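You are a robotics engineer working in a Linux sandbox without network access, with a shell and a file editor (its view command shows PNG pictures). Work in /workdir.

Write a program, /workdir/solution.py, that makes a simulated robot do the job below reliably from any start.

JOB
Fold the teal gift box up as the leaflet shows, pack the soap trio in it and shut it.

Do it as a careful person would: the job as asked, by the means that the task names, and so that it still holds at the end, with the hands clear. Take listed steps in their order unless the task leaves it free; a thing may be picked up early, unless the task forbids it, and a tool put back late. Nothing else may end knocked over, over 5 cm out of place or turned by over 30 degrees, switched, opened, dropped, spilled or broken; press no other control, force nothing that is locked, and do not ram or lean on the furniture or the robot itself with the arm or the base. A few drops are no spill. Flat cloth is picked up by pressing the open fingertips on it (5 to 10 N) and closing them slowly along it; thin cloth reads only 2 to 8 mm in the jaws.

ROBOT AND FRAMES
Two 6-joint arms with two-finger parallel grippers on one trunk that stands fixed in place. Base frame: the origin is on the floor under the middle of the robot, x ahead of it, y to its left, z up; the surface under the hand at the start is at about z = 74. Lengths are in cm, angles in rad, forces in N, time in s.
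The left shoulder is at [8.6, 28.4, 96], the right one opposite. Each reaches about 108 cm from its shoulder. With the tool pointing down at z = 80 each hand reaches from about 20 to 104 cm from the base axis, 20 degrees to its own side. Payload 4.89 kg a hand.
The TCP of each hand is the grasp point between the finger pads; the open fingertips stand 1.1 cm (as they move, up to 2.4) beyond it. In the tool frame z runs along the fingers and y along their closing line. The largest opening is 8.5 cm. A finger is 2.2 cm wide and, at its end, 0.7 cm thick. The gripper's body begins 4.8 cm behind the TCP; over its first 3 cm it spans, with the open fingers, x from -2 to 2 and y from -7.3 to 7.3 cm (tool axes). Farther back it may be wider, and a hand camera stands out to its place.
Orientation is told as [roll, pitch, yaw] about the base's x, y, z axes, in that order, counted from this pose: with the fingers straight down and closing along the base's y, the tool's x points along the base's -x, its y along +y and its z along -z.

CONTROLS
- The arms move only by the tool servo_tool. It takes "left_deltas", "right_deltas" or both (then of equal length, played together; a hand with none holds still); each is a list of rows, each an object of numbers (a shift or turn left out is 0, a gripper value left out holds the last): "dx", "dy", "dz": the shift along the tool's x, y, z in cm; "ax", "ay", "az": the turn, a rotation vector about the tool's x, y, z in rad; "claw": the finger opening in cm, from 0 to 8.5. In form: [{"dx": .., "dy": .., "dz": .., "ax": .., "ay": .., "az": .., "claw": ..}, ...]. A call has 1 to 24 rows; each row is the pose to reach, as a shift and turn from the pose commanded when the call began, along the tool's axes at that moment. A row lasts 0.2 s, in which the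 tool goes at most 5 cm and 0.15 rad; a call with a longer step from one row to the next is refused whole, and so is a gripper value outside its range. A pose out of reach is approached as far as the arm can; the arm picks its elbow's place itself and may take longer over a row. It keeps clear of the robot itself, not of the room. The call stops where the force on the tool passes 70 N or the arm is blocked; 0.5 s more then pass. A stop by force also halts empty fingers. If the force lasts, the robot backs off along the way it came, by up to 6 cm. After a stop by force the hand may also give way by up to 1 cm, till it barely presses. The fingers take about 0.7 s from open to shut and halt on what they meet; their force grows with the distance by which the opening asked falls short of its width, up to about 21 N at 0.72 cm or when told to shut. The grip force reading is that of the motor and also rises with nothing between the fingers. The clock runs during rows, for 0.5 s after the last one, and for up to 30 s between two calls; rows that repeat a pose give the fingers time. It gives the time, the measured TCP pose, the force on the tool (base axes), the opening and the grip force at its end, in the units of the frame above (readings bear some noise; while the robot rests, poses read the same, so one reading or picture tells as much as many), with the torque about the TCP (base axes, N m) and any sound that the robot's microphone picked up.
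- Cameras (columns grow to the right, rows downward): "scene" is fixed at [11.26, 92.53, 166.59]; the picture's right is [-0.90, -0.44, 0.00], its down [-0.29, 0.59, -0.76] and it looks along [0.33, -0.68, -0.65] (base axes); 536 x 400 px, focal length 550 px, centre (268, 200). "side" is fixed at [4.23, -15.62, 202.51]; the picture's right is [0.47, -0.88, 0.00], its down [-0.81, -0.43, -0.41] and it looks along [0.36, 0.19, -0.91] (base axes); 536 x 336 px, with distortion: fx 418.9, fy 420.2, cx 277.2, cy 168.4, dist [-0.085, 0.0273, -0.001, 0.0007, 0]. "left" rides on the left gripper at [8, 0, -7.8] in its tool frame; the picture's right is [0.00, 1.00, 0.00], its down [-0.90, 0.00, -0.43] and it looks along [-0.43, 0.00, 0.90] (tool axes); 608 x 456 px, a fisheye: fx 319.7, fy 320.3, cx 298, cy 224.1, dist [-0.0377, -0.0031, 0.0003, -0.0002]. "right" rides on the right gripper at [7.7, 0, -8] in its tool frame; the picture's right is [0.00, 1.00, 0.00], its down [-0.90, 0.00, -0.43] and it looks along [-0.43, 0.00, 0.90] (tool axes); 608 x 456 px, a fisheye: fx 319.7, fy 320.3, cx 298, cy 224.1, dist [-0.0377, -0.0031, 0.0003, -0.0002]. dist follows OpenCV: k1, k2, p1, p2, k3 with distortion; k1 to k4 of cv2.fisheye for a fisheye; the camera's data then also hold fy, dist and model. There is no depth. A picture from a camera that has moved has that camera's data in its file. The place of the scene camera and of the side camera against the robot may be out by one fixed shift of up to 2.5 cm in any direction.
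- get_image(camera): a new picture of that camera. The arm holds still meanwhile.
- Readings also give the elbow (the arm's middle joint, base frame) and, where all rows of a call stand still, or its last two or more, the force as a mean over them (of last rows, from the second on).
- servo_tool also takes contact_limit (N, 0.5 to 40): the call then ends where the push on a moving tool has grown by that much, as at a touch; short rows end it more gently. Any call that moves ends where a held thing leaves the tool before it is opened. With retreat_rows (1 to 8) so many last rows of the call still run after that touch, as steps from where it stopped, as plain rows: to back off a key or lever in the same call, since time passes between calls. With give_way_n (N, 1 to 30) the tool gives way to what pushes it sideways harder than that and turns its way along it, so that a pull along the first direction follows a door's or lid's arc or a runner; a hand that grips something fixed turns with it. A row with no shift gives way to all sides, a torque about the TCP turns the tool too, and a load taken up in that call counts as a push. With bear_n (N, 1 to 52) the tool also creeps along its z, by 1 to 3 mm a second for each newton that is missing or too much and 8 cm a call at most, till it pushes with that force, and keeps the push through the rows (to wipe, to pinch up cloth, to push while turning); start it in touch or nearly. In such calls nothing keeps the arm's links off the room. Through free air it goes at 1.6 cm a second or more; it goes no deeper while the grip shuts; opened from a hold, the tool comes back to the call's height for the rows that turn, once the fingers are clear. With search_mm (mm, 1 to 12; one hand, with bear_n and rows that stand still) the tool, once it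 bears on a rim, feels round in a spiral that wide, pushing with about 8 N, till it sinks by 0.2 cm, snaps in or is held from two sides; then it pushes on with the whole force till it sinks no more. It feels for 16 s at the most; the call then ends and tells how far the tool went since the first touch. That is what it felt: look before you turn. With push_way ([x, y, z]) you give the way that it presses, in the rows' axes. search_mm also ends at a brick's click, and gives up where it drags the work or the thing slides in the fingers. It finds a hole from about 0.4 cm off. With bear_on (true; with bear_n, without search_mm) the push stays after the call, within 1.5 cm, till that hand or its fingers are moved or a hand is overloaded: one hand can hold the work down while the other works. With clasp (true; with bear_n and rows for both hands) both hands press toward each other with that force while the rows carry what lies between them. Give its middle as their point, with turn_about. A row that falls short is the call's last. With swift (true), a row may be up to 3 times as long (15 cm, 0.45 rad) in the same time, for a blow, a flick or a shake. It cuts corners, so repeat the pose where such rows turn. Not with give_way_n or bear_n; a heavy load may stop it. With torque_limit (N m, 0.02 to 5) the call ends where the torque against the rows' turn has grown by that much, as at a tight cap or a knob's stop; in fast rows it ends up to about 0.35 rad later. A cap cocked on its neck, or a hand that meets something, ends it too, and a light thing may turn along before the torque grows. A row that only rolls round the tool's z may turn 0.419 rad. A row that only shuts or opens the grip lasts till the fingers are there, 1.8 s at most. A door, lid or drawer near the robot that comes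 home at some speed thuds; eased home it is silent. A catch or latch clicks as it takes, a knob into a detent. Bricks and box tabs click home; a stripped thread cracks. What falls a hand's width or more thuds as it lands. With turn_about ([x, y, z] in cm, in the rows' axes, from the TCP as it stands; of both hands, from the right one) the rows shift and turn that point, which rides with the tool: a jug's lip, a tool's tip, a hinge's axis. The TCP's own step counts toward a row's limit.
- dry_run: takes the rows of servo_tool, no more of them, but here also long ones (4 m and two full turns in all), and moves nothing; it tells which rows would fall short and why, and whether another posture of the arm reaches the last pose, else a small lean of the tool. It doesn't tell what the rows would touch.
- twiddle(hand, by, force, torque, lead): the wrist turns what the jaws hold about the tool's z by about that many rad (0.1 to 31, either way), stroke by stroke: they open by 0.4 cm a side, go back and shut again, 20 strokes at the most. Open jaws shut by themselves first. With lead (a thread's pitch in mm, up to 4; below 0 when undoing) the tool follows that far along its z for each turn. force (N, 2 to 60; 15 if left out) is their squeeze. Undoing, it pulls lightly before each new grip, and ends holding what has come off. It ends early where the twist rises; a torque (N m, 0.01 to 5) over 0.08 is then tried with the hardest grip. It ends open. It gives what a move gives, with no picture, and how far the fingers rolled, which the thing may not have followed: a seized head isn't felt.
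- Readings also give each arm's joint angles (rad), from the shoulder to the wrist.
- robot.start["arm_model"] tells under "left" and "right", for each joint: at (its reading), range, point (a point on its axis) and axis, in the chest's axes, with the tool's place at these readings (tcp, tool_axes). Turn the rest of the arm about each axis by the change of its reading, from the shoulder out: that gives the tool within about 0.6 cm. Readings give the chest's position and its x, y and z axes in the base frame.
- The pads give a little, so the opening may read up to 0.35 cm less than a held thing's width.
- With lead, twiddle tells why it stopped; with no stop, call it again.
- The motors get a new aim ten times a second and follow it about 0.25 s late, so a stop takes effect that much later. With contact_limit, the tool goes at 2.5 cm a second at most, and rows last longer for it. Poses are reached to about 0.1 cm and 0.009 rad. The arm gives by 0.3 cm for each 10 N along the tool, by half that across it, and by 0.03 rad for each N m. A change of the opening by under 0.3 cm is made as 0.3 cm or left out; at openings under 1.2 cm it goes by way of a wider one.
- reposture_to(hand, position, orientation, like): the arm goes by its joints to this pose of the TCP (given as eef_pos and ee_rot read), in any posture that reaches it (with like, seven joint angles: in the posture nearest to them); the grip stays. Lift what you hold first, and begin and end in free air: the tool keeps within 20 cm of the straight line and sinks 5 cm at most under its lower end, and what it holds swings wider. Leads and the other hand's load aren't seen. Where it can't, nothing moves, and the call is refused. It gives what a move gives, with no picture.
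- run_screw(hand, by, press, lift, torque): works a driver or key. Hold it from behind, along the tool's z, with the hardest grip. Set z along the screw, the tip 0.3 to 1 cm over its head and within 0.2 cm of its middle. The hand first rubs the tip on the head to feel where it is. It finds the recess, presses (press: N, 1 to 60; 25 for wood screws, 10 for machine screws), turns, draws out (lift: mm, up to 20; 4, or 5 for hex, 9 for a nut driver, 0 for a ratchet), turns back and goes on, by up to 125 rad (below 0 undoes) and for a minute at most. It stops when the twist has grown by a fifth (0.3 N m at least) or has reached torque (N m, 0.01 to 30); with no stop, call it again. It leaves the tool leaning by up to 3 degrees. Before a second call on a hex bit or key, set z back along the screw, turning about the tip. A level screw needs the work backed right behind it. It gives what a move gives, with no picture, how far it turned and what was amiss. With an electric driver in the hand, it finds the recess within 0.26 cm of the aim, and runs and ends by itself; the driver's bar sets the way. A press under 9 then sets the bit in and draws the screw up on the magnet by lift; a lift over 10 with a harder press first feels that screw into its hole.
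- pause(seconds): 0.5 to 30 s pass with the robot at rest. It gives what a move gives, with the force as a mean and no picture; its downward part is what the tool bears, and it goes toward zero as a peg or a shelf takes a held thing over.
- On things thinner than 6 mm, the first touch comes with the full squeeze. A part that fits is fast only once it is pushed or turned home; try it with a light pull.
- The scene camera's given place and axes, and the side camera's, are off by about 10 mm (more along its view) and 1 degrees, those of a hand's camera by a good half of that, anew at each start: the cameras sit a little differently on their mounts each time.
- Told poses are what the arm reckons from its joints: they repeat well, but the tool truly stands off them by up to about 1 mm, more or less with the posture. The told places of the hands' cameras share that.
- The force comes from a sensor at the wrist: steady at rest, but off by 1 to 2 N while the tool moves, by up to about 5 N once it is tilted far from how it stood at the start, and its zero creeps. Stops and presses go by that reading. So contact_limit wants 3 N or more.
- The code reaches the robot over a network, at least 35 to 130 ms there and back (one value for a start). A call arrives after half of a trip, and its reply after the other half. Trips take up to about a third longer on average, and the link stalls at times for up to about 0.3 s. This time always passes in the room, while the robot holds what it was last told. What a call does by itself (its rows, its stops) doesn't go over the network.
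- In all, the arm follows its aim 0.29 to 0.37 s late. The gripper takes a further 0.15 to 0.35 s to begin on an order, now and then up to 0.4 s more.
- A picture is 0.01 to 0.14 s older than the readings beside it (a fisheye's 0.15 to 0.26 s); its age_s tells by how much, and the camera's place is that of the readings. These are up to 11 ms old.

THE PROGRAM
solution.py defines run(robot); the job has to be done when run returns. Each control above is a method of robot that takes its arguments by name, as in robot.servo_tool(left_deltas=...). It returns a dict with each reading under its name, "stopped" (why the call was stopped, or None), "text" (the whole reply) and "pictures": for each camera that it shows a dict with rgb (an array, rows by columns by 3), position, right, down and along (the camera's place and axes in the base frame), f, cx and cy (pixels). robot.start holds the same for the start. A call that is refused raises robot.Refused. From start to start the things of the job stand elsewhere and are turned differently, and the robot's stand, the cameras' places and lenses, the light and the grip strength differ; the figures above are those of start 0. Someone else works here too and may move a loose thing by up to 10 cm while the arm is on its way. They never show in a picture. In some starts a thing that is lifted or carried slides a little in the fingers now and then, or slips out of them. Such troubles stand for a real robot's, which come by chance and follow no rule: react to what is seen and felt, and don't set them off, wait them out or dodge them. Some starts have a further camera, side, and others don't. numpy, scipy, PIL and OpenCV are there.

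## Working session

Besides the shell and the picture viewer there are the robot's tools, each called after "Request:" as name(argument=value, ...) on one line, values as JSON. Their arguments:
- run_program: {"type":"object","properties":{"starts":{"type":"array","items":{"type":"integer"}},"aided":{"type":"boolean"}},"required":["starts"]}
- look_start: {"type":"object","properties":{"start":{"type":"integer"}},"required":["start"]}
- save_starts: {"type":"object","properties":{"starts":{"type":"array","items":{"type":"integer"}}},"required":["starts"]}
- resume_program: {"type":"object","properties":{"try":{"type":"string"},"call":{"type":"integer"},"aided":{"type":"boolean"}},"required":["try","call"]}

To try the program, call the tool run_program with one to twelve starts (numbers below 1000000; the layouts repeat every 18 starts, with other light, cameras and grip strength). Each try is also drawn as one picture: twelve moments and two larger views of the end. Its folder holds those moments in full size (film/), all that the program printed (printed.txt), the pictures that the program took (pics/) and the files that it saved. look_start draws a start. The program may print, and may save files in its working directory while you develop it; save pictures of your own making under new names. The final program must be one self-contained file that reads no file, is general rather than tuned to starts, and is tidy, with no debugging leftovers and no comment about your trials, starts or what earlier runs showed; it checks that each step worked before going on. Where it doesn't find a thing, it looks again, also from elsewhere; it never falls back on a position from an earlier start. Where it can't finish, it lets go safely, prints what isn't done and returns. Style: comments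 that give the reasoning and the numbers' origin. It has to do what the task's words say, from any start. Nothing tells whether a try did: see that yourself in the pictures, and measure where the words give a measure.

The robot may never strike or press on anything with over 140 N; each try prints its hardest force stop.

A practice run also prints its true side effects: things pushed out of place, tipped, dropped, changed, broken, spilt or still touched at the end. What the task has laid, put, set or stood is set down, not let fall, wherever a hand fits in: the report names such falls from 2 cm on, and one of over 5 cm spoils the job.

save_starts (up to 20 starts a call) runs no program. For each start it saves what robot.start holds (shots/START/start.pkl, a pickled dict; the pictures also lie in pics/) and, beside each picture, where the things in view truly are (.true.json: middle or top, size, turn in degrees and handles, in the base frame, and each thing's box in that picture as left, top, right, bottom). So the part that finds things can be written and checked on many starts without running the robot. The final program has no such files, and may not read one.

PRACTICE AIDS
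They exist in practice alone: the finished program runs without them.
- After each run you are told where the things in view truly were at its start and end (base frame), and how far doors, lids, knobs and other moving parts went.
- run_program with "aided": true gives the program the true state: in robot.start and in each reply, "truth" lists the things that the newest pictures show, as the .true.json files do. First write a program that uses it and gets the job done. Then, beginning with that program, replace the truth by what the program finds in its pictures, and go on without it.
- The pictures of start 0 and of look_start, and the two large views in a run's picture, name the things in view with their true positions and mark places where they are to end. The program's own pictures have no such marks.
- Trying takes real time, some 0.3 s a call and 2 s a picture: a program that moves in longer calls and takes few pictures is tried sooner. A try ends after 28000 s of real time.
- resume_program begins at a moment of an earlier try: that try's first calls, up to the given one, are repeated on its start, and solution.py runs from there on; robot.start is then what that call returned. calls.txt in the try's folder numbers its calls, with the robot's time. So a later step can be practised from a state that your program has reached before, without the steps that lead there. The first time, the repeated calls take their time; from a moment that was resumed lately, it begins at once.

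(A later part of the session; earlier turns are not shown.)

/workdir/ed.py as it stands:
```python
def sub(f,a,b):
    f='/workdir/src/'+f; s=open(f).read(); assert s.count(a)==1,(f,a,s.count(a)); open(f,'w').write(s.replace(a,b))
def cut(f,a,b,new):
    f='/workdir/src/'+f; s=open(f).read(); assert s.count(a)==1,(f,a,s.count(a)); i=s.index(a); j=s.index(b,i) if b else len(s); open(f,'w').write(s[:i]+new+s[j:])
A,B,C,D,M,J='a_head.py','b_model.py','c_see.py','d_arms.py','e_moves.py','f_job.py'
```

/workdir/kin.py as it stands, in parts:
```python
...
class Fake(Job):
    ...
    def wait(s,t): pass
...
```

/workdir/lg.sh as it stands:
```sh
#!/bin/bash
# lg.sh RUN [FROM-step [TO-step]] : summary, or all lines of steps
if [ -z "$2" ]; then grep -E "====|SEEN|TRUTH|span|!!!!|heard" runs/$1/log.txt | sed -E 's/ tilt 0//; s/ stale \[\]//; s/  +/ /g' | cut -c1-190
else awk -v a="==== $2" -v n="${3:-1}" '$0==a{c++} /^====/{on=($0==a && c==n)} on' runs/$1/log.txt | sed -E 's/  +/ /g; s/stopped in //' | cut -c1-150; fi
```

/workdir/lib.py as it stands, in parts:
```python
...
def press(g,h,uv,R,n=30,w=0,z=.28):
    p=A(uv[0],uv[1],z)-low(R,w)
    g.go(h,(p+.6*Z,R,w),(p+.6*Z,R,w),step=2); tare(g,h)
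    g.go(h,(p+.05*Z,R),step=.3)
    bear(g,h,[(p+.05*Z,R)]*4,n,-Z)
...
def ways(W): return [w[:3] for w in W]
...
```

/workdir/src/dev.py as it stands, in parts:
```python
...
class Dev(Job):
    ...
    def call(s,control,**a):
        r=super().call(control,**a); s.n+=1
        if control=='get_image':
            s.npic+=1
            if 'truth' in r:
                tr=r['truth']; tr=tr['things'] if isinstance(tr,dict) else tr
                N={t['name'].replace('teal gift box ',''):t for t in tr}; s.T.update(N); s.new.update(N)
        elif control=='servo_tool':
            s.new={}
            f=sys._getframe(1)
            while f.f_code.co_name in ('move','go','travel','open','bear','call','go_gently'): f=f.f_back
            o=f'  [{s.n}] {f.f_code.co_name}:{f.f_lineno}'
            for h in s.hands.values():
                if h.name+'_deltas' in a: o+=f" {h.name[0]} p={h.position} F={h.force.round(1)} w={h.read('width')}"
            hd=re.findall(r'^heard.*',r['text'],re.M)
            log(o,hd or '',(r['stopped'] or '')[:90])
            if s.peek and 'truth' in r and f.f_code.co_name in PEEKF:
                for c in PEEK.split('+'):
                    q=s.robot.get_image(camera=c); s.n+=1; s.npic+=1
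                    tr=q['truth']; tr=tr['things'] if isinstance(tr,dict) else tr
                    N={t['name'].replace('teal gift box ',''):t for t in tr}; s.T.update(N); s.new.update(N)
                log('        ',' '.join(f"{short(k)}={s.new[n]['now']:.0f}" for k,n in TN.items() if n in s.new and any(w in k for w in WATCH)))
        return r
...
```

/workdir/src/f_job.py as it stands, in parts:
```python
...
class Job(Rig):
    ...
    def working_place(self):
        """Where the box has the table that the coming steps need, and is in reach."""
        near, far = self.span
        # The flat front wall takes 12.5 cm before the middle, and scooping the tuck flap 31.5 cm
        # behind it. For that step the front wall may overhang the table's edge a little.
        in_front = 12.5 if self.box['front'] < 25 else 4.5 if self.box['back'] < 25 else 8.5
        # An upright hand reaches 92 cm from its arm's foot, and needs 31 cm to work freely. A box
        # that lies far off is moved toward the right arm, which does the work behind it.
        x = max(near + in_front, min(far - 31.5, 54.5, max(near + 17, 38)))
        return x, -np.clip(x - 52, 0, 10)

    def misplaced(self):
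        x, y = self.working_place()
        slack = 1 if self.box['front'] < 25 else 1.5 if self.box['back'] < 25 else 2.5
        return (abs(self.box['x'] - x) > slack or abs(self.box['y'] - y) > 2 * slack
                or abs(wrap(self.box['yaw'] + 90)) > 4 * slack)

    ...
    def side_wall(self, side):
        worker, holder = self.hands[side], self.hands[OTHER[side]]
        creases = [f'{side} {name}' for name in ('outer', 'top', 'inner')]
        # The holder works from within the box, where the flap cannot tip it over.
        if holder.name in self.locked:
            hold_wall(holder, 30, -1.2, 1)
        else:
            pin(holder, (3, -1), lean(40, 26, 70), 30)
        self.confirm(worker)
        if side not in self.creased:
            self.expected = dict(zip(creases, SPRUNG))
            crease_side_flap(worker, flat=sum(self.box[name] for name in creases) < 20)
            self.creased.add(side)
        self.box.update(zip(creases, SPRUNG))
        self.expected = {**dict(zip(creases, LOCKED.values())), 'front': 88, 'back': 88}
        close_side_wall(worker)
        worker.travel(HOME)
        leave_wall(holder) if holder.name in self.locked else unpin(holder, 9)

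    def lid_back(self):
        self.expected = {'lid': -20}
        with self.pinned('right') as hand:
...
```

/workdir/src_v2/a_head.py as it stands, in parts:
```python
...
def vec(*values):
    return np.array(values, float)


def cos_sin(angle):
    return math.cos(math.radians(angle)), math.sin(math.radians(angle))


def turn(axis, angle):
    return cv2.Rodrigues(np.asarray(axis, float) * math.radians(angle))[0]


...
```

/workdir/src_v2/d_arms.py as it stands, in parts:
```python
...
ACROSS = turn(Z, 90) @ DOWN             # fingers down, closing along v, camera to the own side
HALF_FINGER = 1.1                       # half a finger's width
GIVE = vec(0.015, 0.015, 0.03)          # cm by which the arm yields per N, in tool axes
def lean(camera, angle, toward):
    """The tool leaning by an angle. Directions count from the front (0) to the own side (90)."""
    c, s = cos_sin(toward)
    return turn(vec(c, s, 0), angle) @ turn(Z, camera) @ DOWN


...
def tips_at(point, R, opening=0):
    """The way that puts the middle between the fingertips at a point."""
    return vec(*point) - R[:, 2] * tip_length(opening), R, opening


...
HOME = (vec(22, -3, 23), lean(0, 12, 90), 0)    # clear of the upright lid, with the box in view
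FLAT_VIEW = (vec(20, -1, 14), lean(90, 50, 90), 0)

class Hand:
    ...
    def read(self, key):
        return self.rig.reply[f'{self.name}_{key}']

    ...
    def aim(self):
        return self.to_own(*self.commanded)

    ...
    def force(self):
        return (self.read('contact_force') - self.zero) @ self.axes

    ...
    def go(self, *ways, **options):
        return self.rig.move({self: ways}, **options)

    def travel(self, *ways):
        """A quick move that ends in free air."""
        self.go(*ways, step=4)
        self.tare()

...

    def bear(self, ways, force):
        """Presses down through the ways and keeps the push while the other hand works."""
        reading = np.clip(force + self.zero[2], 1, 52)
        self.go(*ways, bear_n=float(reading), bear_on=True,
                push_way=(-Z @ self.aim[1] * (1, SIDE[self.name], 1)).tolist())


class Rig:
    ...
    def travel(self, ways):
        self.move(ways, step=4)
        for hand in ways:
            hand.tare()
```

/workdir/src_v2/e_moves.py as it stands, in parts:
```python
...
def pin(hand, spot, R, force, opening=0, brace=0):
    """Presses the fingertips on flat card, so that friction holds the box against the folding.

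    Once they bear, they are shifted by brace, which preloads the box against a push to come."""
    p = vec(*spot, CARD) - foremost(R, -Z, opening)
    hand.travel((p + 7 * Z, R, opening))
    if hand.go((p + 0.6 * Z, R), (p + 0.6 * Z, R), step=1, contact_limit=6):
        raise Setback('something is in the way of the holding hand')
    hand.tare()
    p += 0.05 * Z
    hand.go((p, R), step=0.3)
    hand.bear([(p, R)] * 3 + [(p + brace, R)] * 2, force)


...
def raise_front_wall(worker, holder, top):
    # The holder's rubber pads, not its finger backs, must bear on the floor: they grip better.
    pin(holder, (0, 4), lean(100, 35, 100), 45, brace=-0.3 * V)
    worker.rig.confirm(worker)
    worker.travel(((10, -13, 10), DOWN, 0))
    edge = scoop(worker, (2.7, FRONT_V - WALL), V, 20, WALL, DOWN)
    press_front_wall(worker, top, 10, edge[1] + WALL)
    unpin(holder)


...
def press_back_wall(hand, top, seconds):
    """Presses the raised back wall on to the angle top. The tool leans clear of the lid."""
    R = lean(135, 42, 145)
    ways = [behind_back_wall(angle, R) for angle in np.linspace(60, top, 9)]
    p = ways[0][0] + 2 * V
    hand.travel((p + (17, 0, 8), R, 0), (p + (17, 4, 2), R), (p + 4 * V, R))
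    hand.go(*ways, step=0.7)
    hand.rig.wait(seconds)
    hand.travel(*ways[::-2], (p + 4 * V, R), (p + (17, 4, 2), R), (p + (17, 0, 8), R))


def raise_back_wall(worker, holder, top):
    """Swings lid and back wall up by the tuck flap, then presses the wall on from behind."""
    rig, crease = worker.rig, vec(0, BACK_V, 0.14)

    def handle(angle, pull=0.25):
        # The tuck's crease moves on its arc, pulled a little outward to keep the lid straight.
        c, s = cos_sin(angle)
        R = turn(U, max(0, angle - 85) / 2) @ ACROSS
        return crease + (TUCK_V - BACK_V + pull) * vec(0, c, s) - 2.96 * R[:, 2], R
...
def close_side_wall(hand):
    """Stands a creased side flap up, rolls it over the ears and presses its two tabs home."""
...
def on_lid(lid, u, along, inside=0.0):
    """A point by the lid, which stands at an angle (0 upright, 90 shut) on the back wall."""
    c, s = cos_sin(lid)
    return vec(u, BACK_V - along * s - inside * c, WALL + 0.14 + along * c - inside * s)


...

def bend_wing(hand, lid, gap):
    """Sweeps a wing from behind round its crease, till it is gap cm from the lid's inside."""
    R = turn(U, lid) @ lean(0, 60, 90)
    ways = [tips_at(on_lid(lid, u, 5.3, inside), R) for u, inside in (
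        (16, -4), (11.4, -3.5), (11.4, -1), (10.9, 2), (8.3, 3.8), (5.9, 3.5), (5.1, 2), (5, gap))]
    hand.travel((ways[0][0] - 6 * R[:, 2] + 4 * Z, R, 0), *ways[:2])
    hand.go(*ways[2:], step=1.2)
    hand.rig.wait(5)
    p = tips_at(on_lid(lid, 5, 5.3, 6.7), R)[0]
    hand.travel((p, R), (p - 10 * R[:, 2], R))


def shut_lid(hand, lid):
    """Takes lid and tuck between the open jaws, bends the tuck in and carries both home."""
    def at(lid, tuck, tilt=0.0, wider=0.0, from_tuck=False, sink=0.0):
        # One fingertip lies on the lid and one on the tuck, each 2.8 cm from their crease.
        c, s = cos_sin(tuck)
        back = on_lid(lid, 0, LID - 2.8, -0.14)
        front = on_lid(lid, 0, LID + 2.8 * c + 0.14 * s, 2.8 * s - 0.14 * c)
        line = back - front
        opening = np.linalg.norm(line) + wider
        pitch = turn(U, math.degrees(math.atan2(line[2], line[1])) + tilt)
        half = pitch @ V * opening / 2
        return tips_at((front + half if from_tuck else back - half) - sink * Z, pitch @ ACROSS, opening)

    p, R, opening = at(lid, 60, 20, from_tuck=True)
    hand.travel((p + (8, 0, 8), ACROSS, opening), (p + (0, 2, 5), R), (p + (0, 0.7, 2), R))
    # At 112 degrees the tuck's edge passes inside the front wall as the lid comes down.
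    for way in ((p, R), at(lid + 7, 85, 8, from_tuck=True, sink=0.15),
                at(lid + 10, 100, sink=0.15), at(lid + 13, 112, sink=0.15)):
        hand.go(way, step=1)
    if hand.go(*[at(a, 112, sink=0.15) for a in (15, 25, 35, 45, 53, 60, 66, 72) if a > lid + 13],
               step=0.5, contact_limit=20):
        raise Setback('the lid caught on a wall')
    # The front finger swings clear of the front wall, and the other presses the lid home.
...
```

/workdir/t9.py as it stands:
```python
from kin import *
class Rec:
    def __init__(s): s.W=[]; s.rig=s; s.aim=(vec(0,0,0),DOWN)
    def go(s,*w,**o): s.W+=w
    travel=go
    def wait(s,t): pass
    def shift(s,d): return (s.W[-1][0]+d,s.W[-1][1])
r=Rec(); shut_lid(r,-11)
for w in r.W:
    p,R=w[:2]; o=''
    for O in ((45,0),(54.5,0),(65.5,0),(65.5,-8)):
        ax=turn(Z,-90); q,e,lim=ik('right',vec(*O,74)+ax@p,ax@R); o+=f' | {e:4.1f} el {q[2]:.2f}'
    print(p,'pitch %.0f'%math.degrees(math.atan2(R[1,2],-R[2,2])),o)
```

View /workdir/v/a.png

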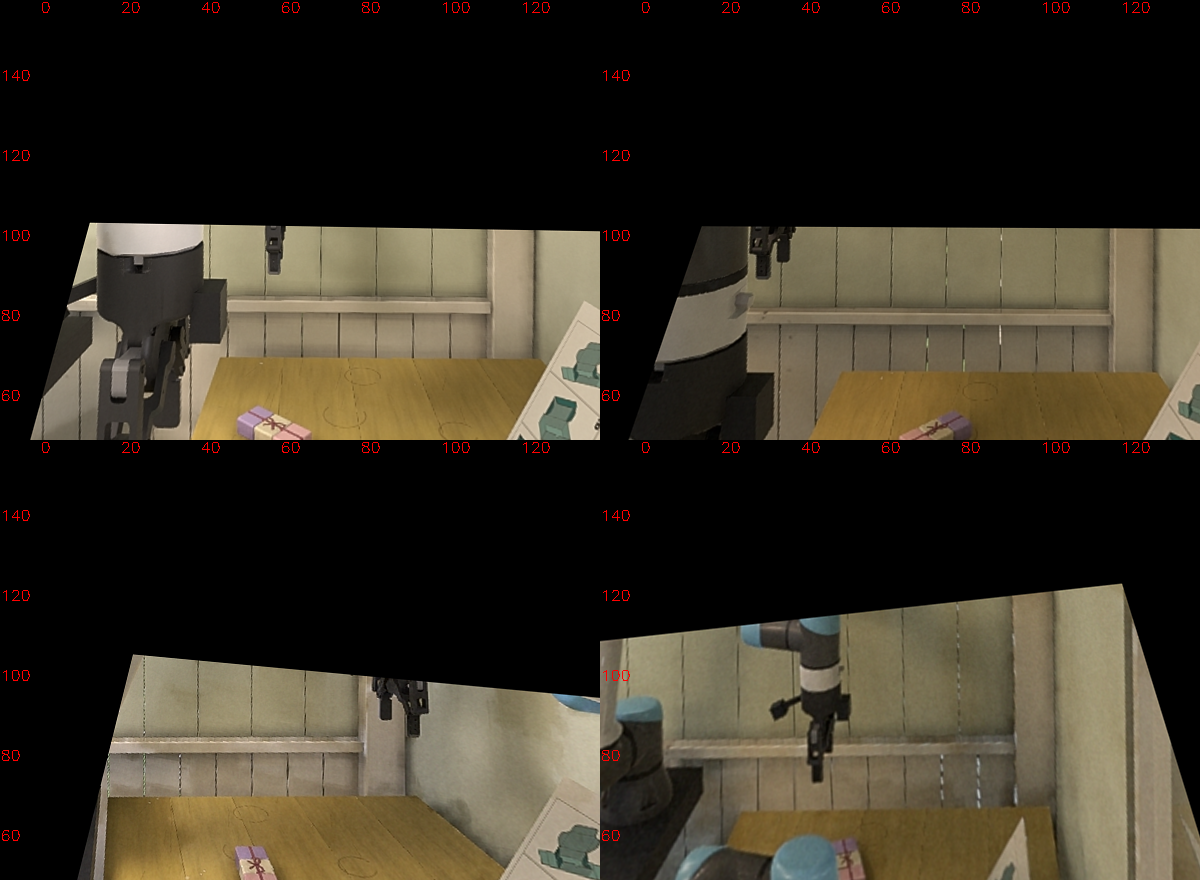

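```bash
cd /workdir && grep -l "has been moved" runs/*/log.txt runs/*/printed.txt 2>/dev/null; python3 - <<'E'
from ed import *
cut(M,"def bend_wing(","def shut_lid(",'''def bend_wing(hand, lid, gap):
    """Sweeps a wing from behind round its crease, till it is gap cm from the lid's inside."""
    def at(u, inside, along=5.3, angle=60):
        return tips_at(on_lid(lid, u, along, inside), turn(U, lid) @ lean(0, angle, 90))

    # The tool leans to pass under the tuck flap, but only close to the box: farther out the
    # forearm would swing into the room's wall.
    hand.travel(at(15, -4, 12, 25), at(11.4, -3.5))
    hand.go(at(11.4, -1), at(10.9, 2), at(8.3, 3.8), at(5.9, 3.5), at(5.1, 2), at(5, gap), step=1.2)
    hand.rig.wait(5)
    hand.travel(at(5, 6.7), at(12, 6.7, 8, 50))


''')
sub(M,'''        pitch = turn(U, math.degrees(math.atan2(line[2], line[1])) + tilt)
        half = pitch @ V * opening / 2
        return tips_at((front + half if from_tuck else back - half) - sink * Z, pitch @ ACROSS, opening)
''','''        pitch = math.degrees(math.atan2(line[2], line[1])) + tilt
        # A wrist straight behind the lid would be out of reach, so it leans to its own side there.
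        aside = np.clip(-1.2 * pitch - 6, 0, 40)
        R = turn(U, pitch) @ lean(90, aside, 90)
        half = turn(U, pitch) @ V * opening / 2
        corner = turn(U, pitch) @ Z * HALF_FINGER * cos_sin(aside)[1]
        return tips_at((front + half if from_tuck else back - half) + corner - sink * Z, R, opening)
''')
sub(M,"(p + (0, 2, 5), R), (p + (0, 0.7, 2), R))","(p + (2, 1, 4), R), (p + (0, 0.7, 2), R))")
sub(J,"        return x, -np.clip(x - 52, 0, 10)","        return x, -np.clip(x - 52, 0, 10) if self.box['back'] < 25 else 0")
sub(J,"        close_side_wall(worker)\n        worker.travel(HOME)\n","        close_side_wall(worker)\n        if self.clicks >= 2:    # one for each tab\n            self.locked.add(side)\n            self.box.update(self.expected)\n        worker.travel(HOME)\n")
E
python3 kin.py "[(34,0,-90),(45,-4,-95),(45,-4,-85),(54.5,3,-95),(67,3,-95),(67,3,-85),(67,-4,-90)]" wing shut flat tuck ears square side open
```

```text
(34, 0, -90) tuckh:47 look:52 rears:52 lears:49 square:54 rside:51 lside:52 open:52 tuck:54 rwing:51 lwing:52 shut:50 flat:52
(45, -4, -95) tuckh:47 look:55 rears:55@bend_ear lears:48 square:54 rside:54 lside:49 open:48 tuck:50 rwing:55 lwing:49 shut:48 flat:56@pictures
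(45, -4, -85) tuckh:47 look:56@pictures rears:53 lears:49 square:53 rside:54 lside:48 open:49 tuck:49 rwing:54 lwing:48 shut:48 flat:57@pictures
(54.5, 3, -95) tuckh:47 look:51 rears:50 lears:47 square:49 rside:49 lside:47 open:47 tuck:47 rwing:50 lwing:47 shut:47 flat:52
(67, 3, -95) tuckh:47 UNREACH15.3 look:52 rears:50 lears:46 square:49 UNREACH1.3 rside:50 lside:45 open:46 tuck:46 rwing:50 lwing:45 shut:46 flat:52
(67, 3, -85) tuckh:47 UNREACH26.1 look:52 rears:48 lears:46 square:48 UNREACH21.0 rside:50 lside:45 open:46 tuck:46 rwing:49 lwing:45 shut:46 UNREACH5.5 flat:53
(67, -4, -90) tuckh:47 UNREACH30.5 look:58@pictures rears:55 lears:49 square:54 UNREACH3.9 rside:55@close_side_wall lside:47 open:49 tuck:49 rwing:55@bend_wing lwing:47 shut:48 UNREACH0.5 flat:58@pictures
```

```bash
cd /workdir && python3 - <<'E'
from ed import *
cut(M,"    p = ways[0][0] + 2 * V\n","def raise_back_wall",'''    p = ways[0][0] + 3 * V
    approach = [(p + (17, -3, 8), R, 0), (p + (17, 0, 2), R), (p, R)]
    hand.travel(*approach)
    hand.go(*ways, step=0.7)
    hand.rig.wait(seconds)
    hand.travel(*ways[::-2], *approach[::-1])


''')
sub(D,"FLAT_VIEW = (vec(20, -1, 14)","FLAT_VIEW = (vec(17, -1, 14)")
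sub(J,"        return x, -np.clip(x - 52, 0, 10) if self.box['back'] < 25 else 0","        return x, -np.clip(x - 52, 0, 10) * (1 if self.box['back'] < 25 else 0.3)")
sub(J,"abs(self.box['y'] - y) > 2 * slack","abs(self.box['y'] - y) > 2.5")
E
python3 kin.py "[(34,-3,-90),(34,3,-90),(56,1,-85),(67,0,-95),(67,0,-85),(68,-3,-90),(67,-6,-90)]" wing shut flat ears square side open; grep -h "confirm" runs/062_start{1,4,7,13,15,6,8}/log.txt | awk '{print $3,$4,$5}' | tr -d '()' | paste -sd' ' | fold -w 200 | head -20
```

```text
(34, -3, -90) rears:54 look:52 lears:48 square:54 rside:52 lside:51 open:51 rwing:53 lwing:52 shut:50 flat:52
(34, 3, -90) rears:51 look:52 lears:51 square:53 rside:52 lside:52 open:52 rwing:51 lwing:52 shut:51 flat:50
(56, 1, -85) rears:49 look:51 lears:47 square:49 rside:51 lside:46 open:47 rwing:50 lwing:47 shut:47 flat:51
(67, 0, -95) rears:52 look:52 lears:47 square:52 rside:52 lside:46 open:47 rwing:52 lwing:46 shut:47 flat:52
(67, 0, -85) rears:50 look:52 lears:47 square:50 UNREACH4.8 rside:52 lside:44 open:46 rwing:51 lwing:44 shut:45 UNREACH6.7 flat:53
(68, -3, -90) rears:53 look:55 lears:48 square:53 rside:55 lside:47 open:48 rwing:54 lwing:47 shut:47 UNREACH2.7 flat:55
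(67, -6, -90) rears:56@bend_ear look:57@pictures lears:50 square:56@pinned rside:57@close_side_wall lside:47 open:50 rwing:57@bend_wing lwing:47 shut:49 flat:57@pictures
40.45 0.07 -89.5 39.79 -0.06 -90.5 39.78 -0.05 -90.4 39.77 -0.01 -90.4 40.28 0.00 -90.4 40.41 0.04 -89.9 40.44 0.02 -90.1 39.77 -0.04 -92.1 39.77 -0.06 -92.0 39.82 0.10 -91.8 39.99 -0.04 -91.6 40.00 -
0.08 -91.9 40.04 -0.34 -92.0 40.05 -0.44 -92.0 43.70 0.85 -86.7 44.10 0.87 -86.0 44.13 0.92 -86.0 44.28 0.92 -85.5 44.26 0.93 -85.4 44.30 0.93 -85.5 43.57 0.79 -87.7 43.72 0.94 -87.8 43.87 1.23 -88.3 
43.88 1.05 -88.0 43.89 1.20 -88.3 43.97 1.26 -88.1 44.04 1.23 -87.7 34.13 -0.42 -88.1 34.53 -0.49 -86.2 34.50 -0.47 -86.3 34.83 -0.46 -86.2 34.81 -0.45 -86.1 34.83 -0.45 -86.3 34.11 -0.53 -88.4 34.11 
-0.48 -88.4 34.21 -0.25 -88.5 34.23 -0.33 -88.4 34.31 -0.40 -88.6 34.39 -0.52 -88.6 34.36 -0.68 -88.3 44.01 0.85 -86.6 44.24 0.04 -91.8 44.26 0.08 -91.1 44.25 0.07 -91.2 44.37 0.00 -90.9 44.73 0.00 -8
9.9 44.72 0.07 -90.1 43.92 -0.02 -92.4 44.03 -0.02 -92.1 44.10 0.46 -92.3 44.21 0.25 -92.0 44.21 0.50 -92.5 44.19 0.55 -92.5 44.21 0.38 -92.0 45.07 -0.69 -91.6 45.20 -0.73 -90.5 45.19 -0.73 -90.6 45.3
6 -0.62 -90.6 45.39 -0.64 -90.4 45.39 -0.58 -90.7 44.72 -0.64 -92.8 44.83 -0.69 -92.7 44.86 -0.66 -92.7 45.00 -0.37 -92.7 45.18 -0.07 -93.1 45.16 -0.26 -92.3 45.21 -0.02 -92.8 45.21 -0.07 -92.9 45.18 
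-0.22 -92.7 70.84 -10.21 -90.1 62.54 -10.15 -90.2 62.56 -10.11 -90.2 65.86 -10.02 -90.4 65.88 -10.01 -90.4 65.91 -10.03 -90.5 65.17 -10.13 -92.9 65.29 -10.09 -92.9 65.44 -9.92 -93.2 65.46 -10.02 -93.0
 65.55 -9.96 -93.4 65.51 -10.25 -93.9 60.19 -7.43 -88.2 54.89 -2.80 -92.3 54.89 -2.82 -92.3 55.07 -2.73 -92.7 55.10 -2.80 -92.5 55.09 -2.73 -92.7 54.27 -2.78 -95.2 54.37 -2.92 -95.0 54.49 -2.58 -94.8 
54.58 -2.78 -94.6 54.58 -2.59 -95.0 54.62 -2.67 -94.9
```

```bash
cd /workdir && sed -i 's/for O in ((45,0),(54.5,0),(65.5,0),(65.5,-8)):/for O in ((54.5,0),(66,-3),(68,-3),(68,0)):/; s/^for w in r.W:/for w in r.W[:9]:/' t9.py && python3 t9.py; sed -i 's/np.clip(-1.2 \* pitch - 6, 0, 40)/np.clip(-1.3 * pitch - 5, 0, 45)/; s/at(lid, 60, 20, from_tuck=True)/at(lid, 60, 26, from_tuck=True)/' src/e_moves.py; python3 t9.py
```

```text
[ 9.4  9.1 25.7] pitch 0  |  0.0 el 1.44 |  0.0 el 1.09 |  0.0 el 1.01 |  0.0 el 0.95
[ 3.4 10.1 21.7] pitch -51  |  0.0 el 1.04 |  0.0 el 0.17 |  2.0 el -0.34 |  3.0 el -0.24
[ 1.4  9.8 19.7] pitch -51  |  0.0 el 1.05 |  0.0 el 0.26 |  1.4 el -0.56 |  2.0 el -0.66
[ 1.4  9.1 17.7] pitch -51  |  0.0 el 1.11 |  0.0 el 0.41 |  0.2 el -0.29 |  6.1 el -0.30
[ 1.4  6.9 17.1] pitch -44  |  0.0 el 1.30 |  0.0 el 0.80 |  0.0 el 0.66 |  0.0 el 0.62
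[ 1.5  6.1 16.6] pitch -41  |  0.0 el 1.37 |  0.0 el 0.90 |  0.0 el 0.78 |  0.0 el 0.74
[ 1.2  5.4 16.5] pitch -32  |  0.0 el 1.41 |  0.0 el 0.98 |  0.0 el 0.88 |  0.0 el 0.83
[ 0.7  2.9 16.2] pitch -19  |  0.0 el 1.49 |  0.0 el 1.14 |  0.0 el 1.06 |  0.0 el 1.00
[ 0.2  1.  15.4] pitch -9  |  0.0 el 1.56 |  0.0 el 1.26 |  0.0 el 1.19 |  0.0 el 1.12
[ 9.5  9.1 26. ] pitch 0  |  0.0 el 1.43 |  0.0 el 1.09 |  0.0 el 1.01 |  0.0 el 0.95
[ 3.5 10.1 22. ] pitch -45  |  0.0 el 1.20 |  0.0 el 0.60 |  0.0 el 0.41 |  0.0 el 0.35
[ 1.5  9.8 20. ] pitch -45  |  0.0 el 1.21 |  0.0 el 0.63 |  0.0 el 0.46 |  0.0 el 0.40
[ 1.5  9.1 18. ] pitch -45  |  0.0 el 1.26 |  0.0 el 0.72 |  0.0 el 0.56 |  0.0 el 0.52
[ 1.6  6.9 17. ] pitch -44  |  0.0 el 1.37 |  0.0 el 0.89 |  0.0 el 0.78 |  0.0 el 0.74
[ 1.6  6.1 16.5] pitch -41  |  0.0 el 1.44 |  0.0 el 0.98 |  0.0 el 0.88 |  0.0 el 0.85
[ 1.4  5.4 16.5] pitch -32  |  0.0 el 1.46 |  0.0 el 1.04 |  0.0 el 0.95 |  0.0 el 0.91
[ 0.8  2.9 16.2] pitch -19  |  0.0 el 1.53 |  0.0 el 1.17 |  0.0 el 1.09 |  0.0 el 1.04
[ 0.3  1.  15.4] pitch -9  |  0.0 el 1.58 |  0.0 el 1.28 |  0.0 el 1.21 |  0.0 el 1.15
```

```bash
cd /workdir && ./lg.sh 062_start1 "front wall" | cut -c1-130; ./lg.sh 062_start13 "front wall" | cut -c1-130;  ./lg.sh 062_start4 "front wall" | cut -c1-130
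```

```text
==== front wall
 [60] pin:613 l p=[0.3 3.98 9.86] F=[ 1.1 -0.3 0.4] w=0.0 
 [61] pin:614 l p=[0.49 4.04 3.47] F=[0.3 0.7 1.1] w=0.0 
 [62] pin:618 l p=[0.44 4.1 2.9 ] F=[-0.9 0.8 0.3] w=0.0 
 [63] pin:619 l p=[0.51 4.08 2.81] F=[ 0.1 -3.6 42. ] w=0.0 
[65] confirm (40.45 0.07 -89.5) truth (40.44 0.24 -89.6) 
 [66] raise_front_wall:716 r p=[ 10.06 -12.93 9.98] F=[ 0.2 -0. 0.8] w=0.0 
 [67] scoop:666 r p=[ 2.68 -12.84 8.31] F=[ 0.1 -0. 0.4] w=0.0 
 [68] scoop:668 r p=[ 2.69 -12.83 2.88] F=[-0.3 0. -0.1] w=0.0 
 [69] scoop:672 r p=[ 2.77 -12.86 2.41] F=[-0.5 -0.4 0.3] w=0.0 row 8 (right hand): the force on the tool changed by as much as wa
 [70] scoop:676 r p=[ 2.67 -12.16 2.38] F=[-0. -1.5 2.6] w=0.0 
 [71] scoop:683 r p=[ 2.67 -12.06 2.4 ] F=[ -0.2 -10.1 4.3] w=0.0 
 [72] scoop:683 r p=[ 2.67 -12.04 2.4 ] F=[ -1.5 -16. 5.6] w=0.0 
 [73] scoop:683 r p=[ 2.73 -11.78 2.41] F=[ -0.3 -16.2 5.4] w=0.0 
 [74] scoop:683 r p=[ 2.73 -11.77 2.41] F=[ 0.8 -17.6 6.3] w=0.0 
 [75] scoop:683 r p=[ 2.73 -11.76 2.42] F=[ 1.6 -21.4 7. ] w=0.0 
 [76] scoop:686 r p=[ 2.74 -9.88 6.35] F=[ 3.4 -16.8 10.6] w=0.0 
 [77] press_front_wall:707 r p=[ 3.06 -9.4 6.28] F=[ 0.3 0.7 -1.3] w=0.0 row 4 (left hand): the force on the tool passed its limit
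!!!! Setback('row 4 (left hand): the force on the tool passed its limit at 70 N (the readings are from after the stop); the comman
 [78] let_go:1397 r p=[ 3.07 -9.5 6.3 ] F=[ 0.1 0.3 -1. ] w=0.0 
 [79] let_go:1399 r p=[ 4.75 -9.26 24.05] F=[ 0.3 0.2 -1.3] w=0.0 
 [80] let_go:1397 l p=[0.77 4.51 2.87] F=[-0.6 -0.3 0.5] w=0.0 
 [81] let_go:1399 l p=[ 5.43 5.15 23.99] F=[-0.6 0.3 -1.2] w=0.0 
 [82] pictures:1023 l p=[21.96 -2.96 22.94] F=[-0.9 -0.8 -0.3] w=0.0 r p=[21.98 -2.96 22.98] F=[-0.2 -0.7 0.5] w=0.0 
[86] t=122 SEEN (41.14 0.18 -88.7) front=19 agree 0.97 soap [ 43.29 -29.84 0. 0.96]
 TRUTH (41.11 0.30 -88.8) front=19 tilt 0 soap ([43.3, -29.4, 75.4], -179.0) stale []
==== front wall
 [60] pin:613 l p=[0.47 4.1 9.78] F=[-1.3 -1.5 0.7] w=0.0 
 [61] pin:614 l p=[0.5 4.05 3.47] F=[0. 0. 0.3] w=0.0 
 [62] pin:618 l p=[0.38 4.11 2.89] F=[-0.1 0.1 -0.8] w=0.0 
 [63] pin:619 l p=[0.43 4.11 2.77] F=[ 0.2 -1.6 42.5] w=0.0 
[65] confirm (44.01 0.85 -86.6) truth (44.06 0.82 -86.6) 
 [66] raise_front_wall:716 r p=[ 10.03 -12.93 9.93] F=[0.3 0.7 0.5] w=0.0 
 [67] scoop:666 r p=[ 2.69 -12.86 8.38] F=[-0.2 -0.2 0. ] w=0.0 
 [68] scoop:668 r p=[ 2.72 -12.91 2.88] F=[-0.3 -0.2 0.2] w=0.0 
 [69] scoop:672 r p=[ 2.72 -12.86 2.4 ] F=[-0.2 0.4 0.1] w=0.0 row 8 (right hand): the force on the tool changed by as much as was
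 [70] scoop:676 r p=[ 2.6 -12.11 2.39] F=[-0. -1.7 3.1] w=0.0 
 [71] scoop:683 r p=[ 2.61 -11.99 2.39] F=[-0.6 -8.1 4.2] w=0.0 
 [72] scoop:683 r p=[ 2.62 -11.96 2.4 ] F=[ 1.1 -17.7 7.1] w=0.0 
 [73] scoop:683 r p=[ 2.63 -11.93 2.4 ] F=[ -0.5 -19.5 6.9] w=0.0 
 [74] scoop:683 r p=[ 2.63 -11.92 2.4 ] F=[ 2.2 -21.7 10.7] w=0.0 
 [75] scoop:683 r p=[ 2.63 -11.91 2.4 ] F=[ 0.7 -24.1 11. ] w=0.0 
 [76] scoop:686 r p=[ 2.63 -9.49 6.06] F=[-0.3 0. -0.4] w=0.0 
 [77] scoop:690 r p=[ 2.63 -9.56 8.08] F=[ 0.4 0.4 -0.5] w=0.0 
 [78] scoop:666 r p=[ 2.61 -12.71 8.35] F=[ 0.3 0.7 -0.5] w=0.0 
 [79] scoop:668 r p=[ 2.67 -12.96 2.86] F=[ 0.5 -0.4 0.5] w=0.0 
 [80] scoop:676 r p=[ 2.68 -12.14 2.39] F=[-1. -2.3 3. ] w=0.0 
 [81] scoop:683 r p=[ 2.69 -11.68 2.38] F=[-0.1 -1.3 2.8] w=0.0 
 [82] scoop:683 r p=[ 2.69 -11.65 2.38] F=[-2.1 -9.1 4.5] w=0.0 
 [83] scoop:683 r p=[ 2.71 -11.61 2.4 ] F=[ -0.9 -19.2 6.5] w=0.0 
 [84] scoop:683 r p=[ 2.71 -11.61 2.4 ] F=[ -2.2 -22.2 9.9] w=0.0 
 [85] scoop:683 r p=[ 2.78 -11.32 2.41] F=[-0.4 0.3 0.9] w=0.0 row 1 (left hand): the force on the tool passed its limit at 70 N (
!!!! Setback('row 1 (left hand): the force on the tool passed its limit at 70 N (the readings are from after the stop); the comman
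 [86] let_go:1397 r p=[ 2.74 -11.37 2.4 ] F=[-0.5 -0.1 -0.1] w=0.0 
 [87] let_go:1399 r p=[ 2.84 -11.24 24.05] F=[-0.3 -0.3 -0.7] w=0.0 
 [88] let_go:1397 l p=[0.6 4.46 2.86] F=[ 0.8 -1. 2.5] w=0.0 
 [89] let_go:1399 l p=[ 5.27 5.08 23.91] F=[-0.4 -0. -1.6] w=0.0 
 [90] pictures:1023 l p=[21.96 -3.01 22.97] F=[1. 1.2 0.8] w=0.0 r p=[22.01 -2.99 22.92] F=[-0.5 0.2 0.6] w=0.0 
[94] t=129 SEEN (44.71 0.89 -84.9) front=2 agree 0.98 soap [ 47.55 -29.39 179.97 0.96]
 TRUTH (44.75 0.80 -84.8) front=2 tilt 0 soap ([47.7, -29.5, 75.4], 0.0) stale []
==== front wall
 [60] pin:613 l p=[0.5 4.1 9.74] F=[ 1.2 -0.5 0. ] w=0.0 
 [61] pin:614 l p=[0.44 4.14 3.45] F=[-0.3 -0.2 0.3] w=0.0 
 [62] pin:618 l p=[0.37 4.07 2.92] F=[ 0.4 0.5 -0.3] w=0.0 
 [63] pin:619 l p=[0.44 4.05 2.8 ] F=[-0.4 -1.9 44.2] w=0.0 
[65] confirm (43.70 0.85 -86.7) truth (43.66 0.80 -86.7) 
 [66] raise_front_wall:716 r p=[ 10.03 -12.96 10. ] F=[0.1 0.2 0.7] w=0.0 
 [67] scoop:666 r p=[ 2.62 -12.9 8.33] F=[-0.3 -0.9 0. ] w=0.0 
 [68] scoop:668 r p=[ 2.76 -12.77 2.91] F=[-0.4 0.3 0.3] w=0.0 
 [69] scoop:672 r p=[ 2.68 -12.9 2.37] F=[0.1 0.2 0. ] w=0.0 row 9 (right hand): the force on the tool changed by as much as was a
 [70] scoop:676 r p=[ 2.76 -12.15 2.35] F=[ 1.1 -3.6 6.3] w=0.0 
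 [71] scoop:683 r p=[ 2.71 -12.04 2.36] F=[ 0.3 -11.1 7.7] w=0.0 
 [72] scoop:683 r p=[ 2.71 -12.02 2.37] F=[ 0.3 -18.8 8.9] w=0.0 
 [73] scoop:683 r p=[ 2.75 -11.87 2.38] F=[ 0.4 -19.8 9.6] w=0.0 
 [74] scoop:683 r p=[ 2.75 -11.86 2.38] F=[ 1.9 -20.8 9.7] w=0.0 
 [75] scoop:683 r p=[ 2.75 -11.84 2.39] F=[ 1.2 -24.3 10.5] w=0.0 
 [76] scoop:686 r p=[ 2.81 -10. 6.27] F=[ 5.5 -17.5 10.8] w=0.0 
 [77] press_front_wall:707 r p=[ 3.1 -2.98 4.7 ] F=[ 0.9 -12.9 12.9] w=0.0 
 [79] press_front_wall:709 r p=[16.07 -9.81 13.98] F=[ 0.1 0.1 -0.8] w=0.0 
 [80] unpin:628 l p=[0.32 3.8 9.03] F=[ 0.2 -0.2 -0.5] w=0.0 
 [81] pictures:1023 l p=[22.1 -3.05 22.85] F=[-1.1 0.5 0.2] w=0.0 r p=[22.06 -2.75 22.93] F=[ 0. 0. -0.6] w=0.0 
[85] t=132 SEEN (44.09 0.93 -86.0) front=88 Lfe=-13 Rfe=-14 agree 0.97 soap [ 47.5 -29.47 179.72 0.97]
 TRUTH (44.05 0.90 -86.0) front=87 Lfe=-14 Rfe=-14 tilt 0 soap ([47.5, -29.4, 75.4], 0.0) stale []
```

```bash
cd /workdir && python3 - <<'E'
from ed import *
sub('dev.py',"""w={h.read('width')}"\n""","""w={h.read('width')}"\n                elif np.linalg.norm(h.force)>6: o+=f" <{h.name[0]} {h.position} {h.force.round(0)}>"\n""")
E
./mk.py from=062_start1 "first=front wall" n=1
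```

```text
resume call 59 of 460
```

Request:
resume_program(try="062_start1", call=59, aided=true)

```text
start 1: the program ran to its end; ended at 118 s after 25 calls; force stops 1, the hardest at 70 N; side effects: none; picture: runs/064_start1/film.png
truly, at the start (base frame, cm): teal gift box middle [39.3, 22.1, 74.1], turned -88.0 degrees; soap trio middle [49.3, -8.7, 75.4], turned -147.0 degrees; teal gift box inside top [39.7, 22.1, 74.3], turned -88.0 degrees; teal gift box right lid wing middle [56.1, 12.5, 74.1], turned to 0.0 degrees (shut 90.0, open 0.0); teal gift box right back ear middle [47.8, 10.9, 74.1], turned to 0.0 degrees (shut 90.0, open 0.0); leaflet middle [81.5, 4.7, 87.3], turned -91.0 degrees; teal gift box left lid wing middle [55.5, 32.7, 74.1], turned to 0.0 degrees (shut 90.0, open 0.0); teal gift box left back ear middle [47.1, 33.8, 74.1], turned to 0.0 degrees (shut 90.0, open 0.0); teal gift box left inner wall middle [38.8, 40.0, 74.1], turned to 0.0 degrees (shut 90.0, open 0.0); teal gift box right inner wall middle [39.8, 4.2, 74.1], turned to 0.0 degrees (shut 90.0, open 0.0); teal gift box right wall top middle [39.7, 7.2, 74.1], turned to 0.0 degrees (shut 90.0, open 0.0); teal gift box left wall top middle [38.8, 37.1, 74.1], turned to 0.0 degrees (shut 90.0, open 0.0); teal gift box right outer wall middle [39.6, 10.1, 74.1], turned to -0.0 degrees (shut 90.0, open 0.0); teal gift box left outer wall middle [38.9, 34.1, 74.1], turned to -0.0 degrees (shut 90.0, open 0.0); teal gift box lid middle [55.7, 22.6, 74.1], turned to -0.0 degrees (shut 90.0, open 0.0); teal gift box back wall middle [47.6, 22.4, 74.1], turned to -0.0 degrees (shut 90.0, open 0.0)
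truly, at the end (base frame, cm): teal gift box middle [40.7, 0.2, 74.1], turned -89.0 degrees; soap trio middle [43.3, -29.4, 75.4], turned -179.0 degrees; teal gift box inside top [41.1, 0.2, 74.3], turned -89.0 degrees; teal gift box left inner wall middle [40.4, 18.1, 74.2], turned to -0.0 degrees (shut 90.0, open 0.0); teal gift box right inner wall middle [41.1, -17.7, 74.2], turned to 0.0 degrees (shut 90.0, open 0.0); teal gift box left wall top middle [40.4, 15.1, 74.2], turned to 0.2 degrees (shut 90.0, open 0.0); teal gift box right wall top middle [41.1, -14.8, 74.2], turned to 0.1 degrees (shut 90.0, open 0.0); teal gift box left outer wall middle [40.5, 12.2, 74.2], turned to 0.1 degrees (shut 90.0, open 0.0); teal gift box right outer wall middle [41.0, -11.8, 74.2], turned to 0.1 degrees (shut 90.0, open 0.0); teal gift box right front ear middle [32.8, -11.5, 74.2], turned to 0.0 degrees (shut 90.0, open 0.0); teal gift box left front ear middle [32.3, 11.4, 74.2], turned to 0.1 degrees (shut 90.0, open 0.0); teal gift box left back ear middle [48.7, 11.8, 74.2], turned to 0.1 degrees (shut 90.0, open 0.0); teal gift box right back ear middle [49.2, -11.1, 74.2], turned to 0.0 degrees (shut 90.0, open 0.0); teal gift box front wall middle [32.5, 0.0, 74.2], turned to 0.0 degrees (shut 90.0, open 0.0); teal gift box left lid wing middle [57.1, 10.6, 74.2], turned to 0.0 degrees (shut 90.0, open 0.0); teal gift box right lid wing middle [57.5, -9.6, 74.2], turned to 0.0 degrees (shut 90.0, open 0.0)
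truly, parts that move: teal gift box right lid wing turns from 90 (shut) to 0 (open) degrees: 0 at the start, 0 to 0 on the way, 0 at the end; teal gift box right back ear turns from 90 (shut) to 0 (open) degrees: 0 at the start, 0 to 0 on the way, 0 at the end; teal gift box left lid wing turns from 90 (shut) to 0 (open) degrees: 0 at the start, 0 to 0 on the way, 0 at the end; teal gift box left back ear turns from 90 (shut) to 0 (open) degrees: 0 at the start, 0 to 0.1 on the way, 0.1 at the end; teal gift box left inner wall turns from 90 (shut) to 0 (open) degrees: 0 at the start, 0 to 0 on the way, -0 at the end; teal gift box right inner wall turns from 90 (shut) to 0 (open) degrees: 0 at the start, 0 to 0 on the way, 0 at the end; teal gift box right wall top turns from 90 (shut) to 0 (open) degrees: 0 at the start, 0 to 0.1 on the way, 0.1 at the end; teal gift box left wall top turns from 90 (shut) to 0 (open) degrees: 0 at the start, 0 to 0.2 on the way, 0.2 at the end
front wall: stopped in row 1 (left hand): the force on the tool passed its limit at 70 N (the readings are from after the stop); the commanded pose is now the measured one
front wall
```

```bash
cd /workdir && ./lg.sh 064_start1 "front wall" | cut -c1-150 | head -20
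```

```text
==== front wall
 [1] pin:632 l p=[0.38 3.96 9.87] F=[ 1. -0.3 0.6] w=0.0 
 [2] pin:633 l p=[0.46 4.09 3.44] F=[0.6 0.2 0.7] w=0.0 
 [3] pin:637 l p=[0.49 4.06 2.88] F=[-0.6 0.3 0.9] w=0.0 
 [4] pin:638 l p=[0.5 4.09 2.81] F=[ 2. -2.4 42.6] w=0.0 
[6] confirm (40.44 0.06 -89.5) truth (40.44 0.24 -89.6) 
 [7] raise_front_wall:735 <l [0.55 4.11 2.81] [ 2. -2. 45.]> r p=[ 9.99 -13.05 10.03] F=[-0.2 0. 0.6] w=0.0 
 [8] scoop:685 <l [0.55 4.11 2.81] [ 2. -2. 45.]> r p=[ 2.74 -12.71 8.27] F=[ 0.5 -0.4 0.5] w=0.0 
 [9] scoop:687 <l [0.55 4.11 2.81] [ 2. -2. 45.]> r p=[ 2.65 -12.82 2.93] F=[-0.3 0.2 0. ] w=0.0 
 [10] scoop:691 <l [0.54 4.11 2.81] [ 2. -2. 45.]> r p=[ 2.75 -12.9 2.4 ] F=[-0.1 -0.4 0.2] w=0.0 row 8 (right hand): the force on the tool changed by
 [11] scoop:695 <l [0.54 4.11 2.81] [ 2. -2. 45.]> r p=[ 2.7 -12.06 2.38] F=[ 1.3 -1.5 3.2] w=0.0 
 [12] scoop:702 <l [0.54 4.11 2.81] [ 2. -2. 45.]> r p=[ 2.69 -12.02 2.38] F=[ 0.4 -10.1 4.7] w=0.0 
 [13] scoop:702 <l [0.54 4.11 2.81] [ 2. -1. 44.]> r p=[ 2.7 -12.02 2.39] F=[ -0.1 -20.3 6.3] w=0.0 
 [14] scoop:702 <l [0.54 4.12 2.81] [ 2. -1. 44.]> r p=[ 2.7 -12.01 2.39] F=[ 0.3 -20.1 6.6] w=0.0 
 [15] scoop:702 <l [0.54 4.13 2.81] [ 2. -0. 44.]> r p=[ 2.71 -12. 2.39] F=[ 0. -20.5 6.3] w=0.0 
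 [16] scoop:702 r p=[ 2.78 -11.74 2.42] F=[-0.3 0.1 0. ] w=0.0 row 1 (left hand): the force on the tool passed its limit at 70 N (the readings
!!!! Setback('row 1 (left hand): the force on the tool passed its limit at 70 N (the readings are from after the stop); the commanded pose is no
 [17] let_go:1426 r p=[ 2.76 -11.82 2.41] F=[-0.1 -0.3 -0.6] w=0.0 
 [18] let_go:1428 r p=[ 2.76 -11.75 23.99] F=[-0.7 0. -0.7] w=0.0 
 [19] let_go:1426 l p=[0.6 4.27 2.89] F=[-0.5 0.7 0. ] w=0.0 
```

```bash
cd /workdir && python3 - <<'E'
from ed import *
sub(D,'''    def bear(self, ways, force):''','''    def press(self, push):
        """Leans on what the fingertips touch, till they exert the given force on it."""
        for _ in range(4):
            missing, R = push + self.force, self.aim[1]
            if np.linalg.norm(missing) < 3:
                break
            self.go(self.shift(0.8 * R @ (GIVE * (missing @ R))), step=0.3)

    def bear(self, ways, force):''')
sub(M,"    hand.bear([(p, R)] * 3 + [(p + brace, R)] * 2, force)","    hand.press(brace - force * Z)")
sub(M,"45, brace=-0.3 * V)","42, brace=-11 * V)")
sub('dev.py',"'open','bear',","'open','bear','press',")
E
./mk.py from=062_start1 "first=front wall" n=1
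```

```text
resume call 59 of 460
```

Request:
resume_program(try="062_start1", call=59)

```text
start 1: the program ran to its end; ended at 162 s after 59 calls; force stops 0; side effects: none; picture: runs/065_start1/film.png
truly, at the start (base frame, cm): teal gift box middle [39.3, 22.1, 74.1], turned -88.0 degrees; soap trio middle [49.3, -8.7, 75.4], turned -147.0 degrees; teal gift box inside top [39.7, 22.1, 74.3], turned -88.0 degrees; teal gift box right lid wing middle [56.1, 12.5, 74.1], turned to 0.0 degrees (shut 90.0, open 0.0); teal gift box right back ear middle [47.8, 10.9, 74.1], turned to 0.0 degrees (shut 90.0, open 0.0); leaflet middle [81.5, 4.7, 87.3], turned -91.0 degrees; teal gift box left lid wing middle [55.5, 32.7, 74.1], turned to 0.0 degrees (shut 90.0, open 0.0); teal gift box left back ear middle [47.1, 33.8, 74.1], turned to 0.0 degrees (shut 90.0, open 0.0); teal gift box left inner wall middle [38.8, 40.0, 74.1], turned to 0.0 degrees (shut 90.0, open 0.0); teal gift box right inner wall middle [39.8, 4.2, 74.1], turned to 0.0 degrees (shut 90.0, open 0.0); teal gift box right wall top middle [39.7, 7.2, 74.1], turned to 0.0 degrees (shut 90.0, open 0.0); teal gift box left wall top middle [38.8, 37.1, 74.1], turned to 0.0 degrees (shut 90.0, open 0.0); teal gift box right outer wall middle [39.6, 10.1, 74.1], turned to -0.0 degrees (shut 90.0, open 0.0); teal gift box left outer wall middle [38.9, 34.1, 74.1], turned to -0.0 degrees (shut 90.0, open 0.0); teal gift box lid middle [55.7, 22.6, 74.1], turned to -0.0 degrees (shut 90.0, open 0.0); teal gift box back wall middle [47.6, 22.4, 74.1], turned to -0.0 degrees (shut 90.0, open 0.0)
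truly, at the end (base frame, cm): teal gift box middle [43.2, 0.2, 74.1], turned -87.0 degrees; soap trio middle [43.3, -29.4, 75.4], turned -179.0 degrees; teal gift box inside top [43.6, 0.2, 74.3], turned -87.0 degrees; teal gift box left inner wall middle [42.4, 18.1, 74.2], turned to -0.0 degrees (shut 90.0, open 0.0); teal gift box right inner wall middle [44.0, -17.7, 74.2], turned to -0.0 degrees (shut 90.0, open 0.0); teal gift box left wall top middle [42.5, 15.2, 74.2], turned to 0.2 degrees (shut 90.0, open 0.0); teal gift box right wall top middle [43.9, -14.7, 74.2], turned to 0.1 degrees (shut 90.0, open 0.0); teal gift box right front ear middle [35.6, -11.6, 74.2], turned to 0.0 degrees (shut 90.0, open 0.0); teal gift box left front ear middle [34.5, 11.3, 74.2], turned to 0.1 degrees (shut 90.0, open 0.0); teal gift box left outer wall middle [42.7, 12.2, 74.2], turned to 0.0 degrees (shut 90.0, open 0.0); teal gift box right outer wall middle [43.8, -11.8, 74.2], turned to 0.0 degrees (shut 90.0, open 0.0); teal gift box left back ear middle [50.8, 12.1, 74.2], turned to 0.0 degrees (shut 90.0, open 0.0); teal gift box right back ear middle [51.9, -10.8, 74.2], turned to 0.0 degrees (shut 90.0, open 0.0); teal gift box front wall middle [34.9, -0.2, 74.2], turned to 1.3 degrees (shut 90.0, open 0.0); teal gift box left lid wing middle [59.3, 11.1, 74.2], turned to 0.0 degrees (shut 90.0, open 0.0); teal gift box back wall middle [51.5, 0.6, 74.2], turned to 0.0 degrees (shut 90.0, open 0.0)
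truly, parts that move: teal gift box right lid wing turns from 90 (shut) to 0 (open) degrees: 0 at the start, 0 to 0 on the way, 0 at the end; teal gift box right back ear turns from 90 (shut) to 0 (open) degrees: 0 at the start, 0 to 0 on the way, 0 at the end; teal gift box left lid wing turns from 90 (shut) to 0 (open) degrees: 0 at the start, 0 to 0 on the way, 0 at the end; teal gift box left back ear turns from 90 (shut) to 0 (open) degrees: 0 at the start, 0 to 0 on the way, 0 at the end; teal gift box left inner wall turns from 90 (shut) to 0 (open) degrees: 0 at the start, 0 to 0 on the way, -0 at the end; teal gift box right inner wall turns from 90 (shut) to 0 (open) degrees: 0 at the start, 0 to 0 on the way, -0 at the end; teal gift box right wall top turns from 90 (shut) to 0 (open) degrees: 0 at the start, 0 to 0.1 on the way, 0.1 at the end; teal gift box left wall top turns from 90 (shut) to 0 (open) degrees: 0 at the start, 0 to 0.2 on the way, 0.2 at the end
front wall: the flap would not come up
front wall
```

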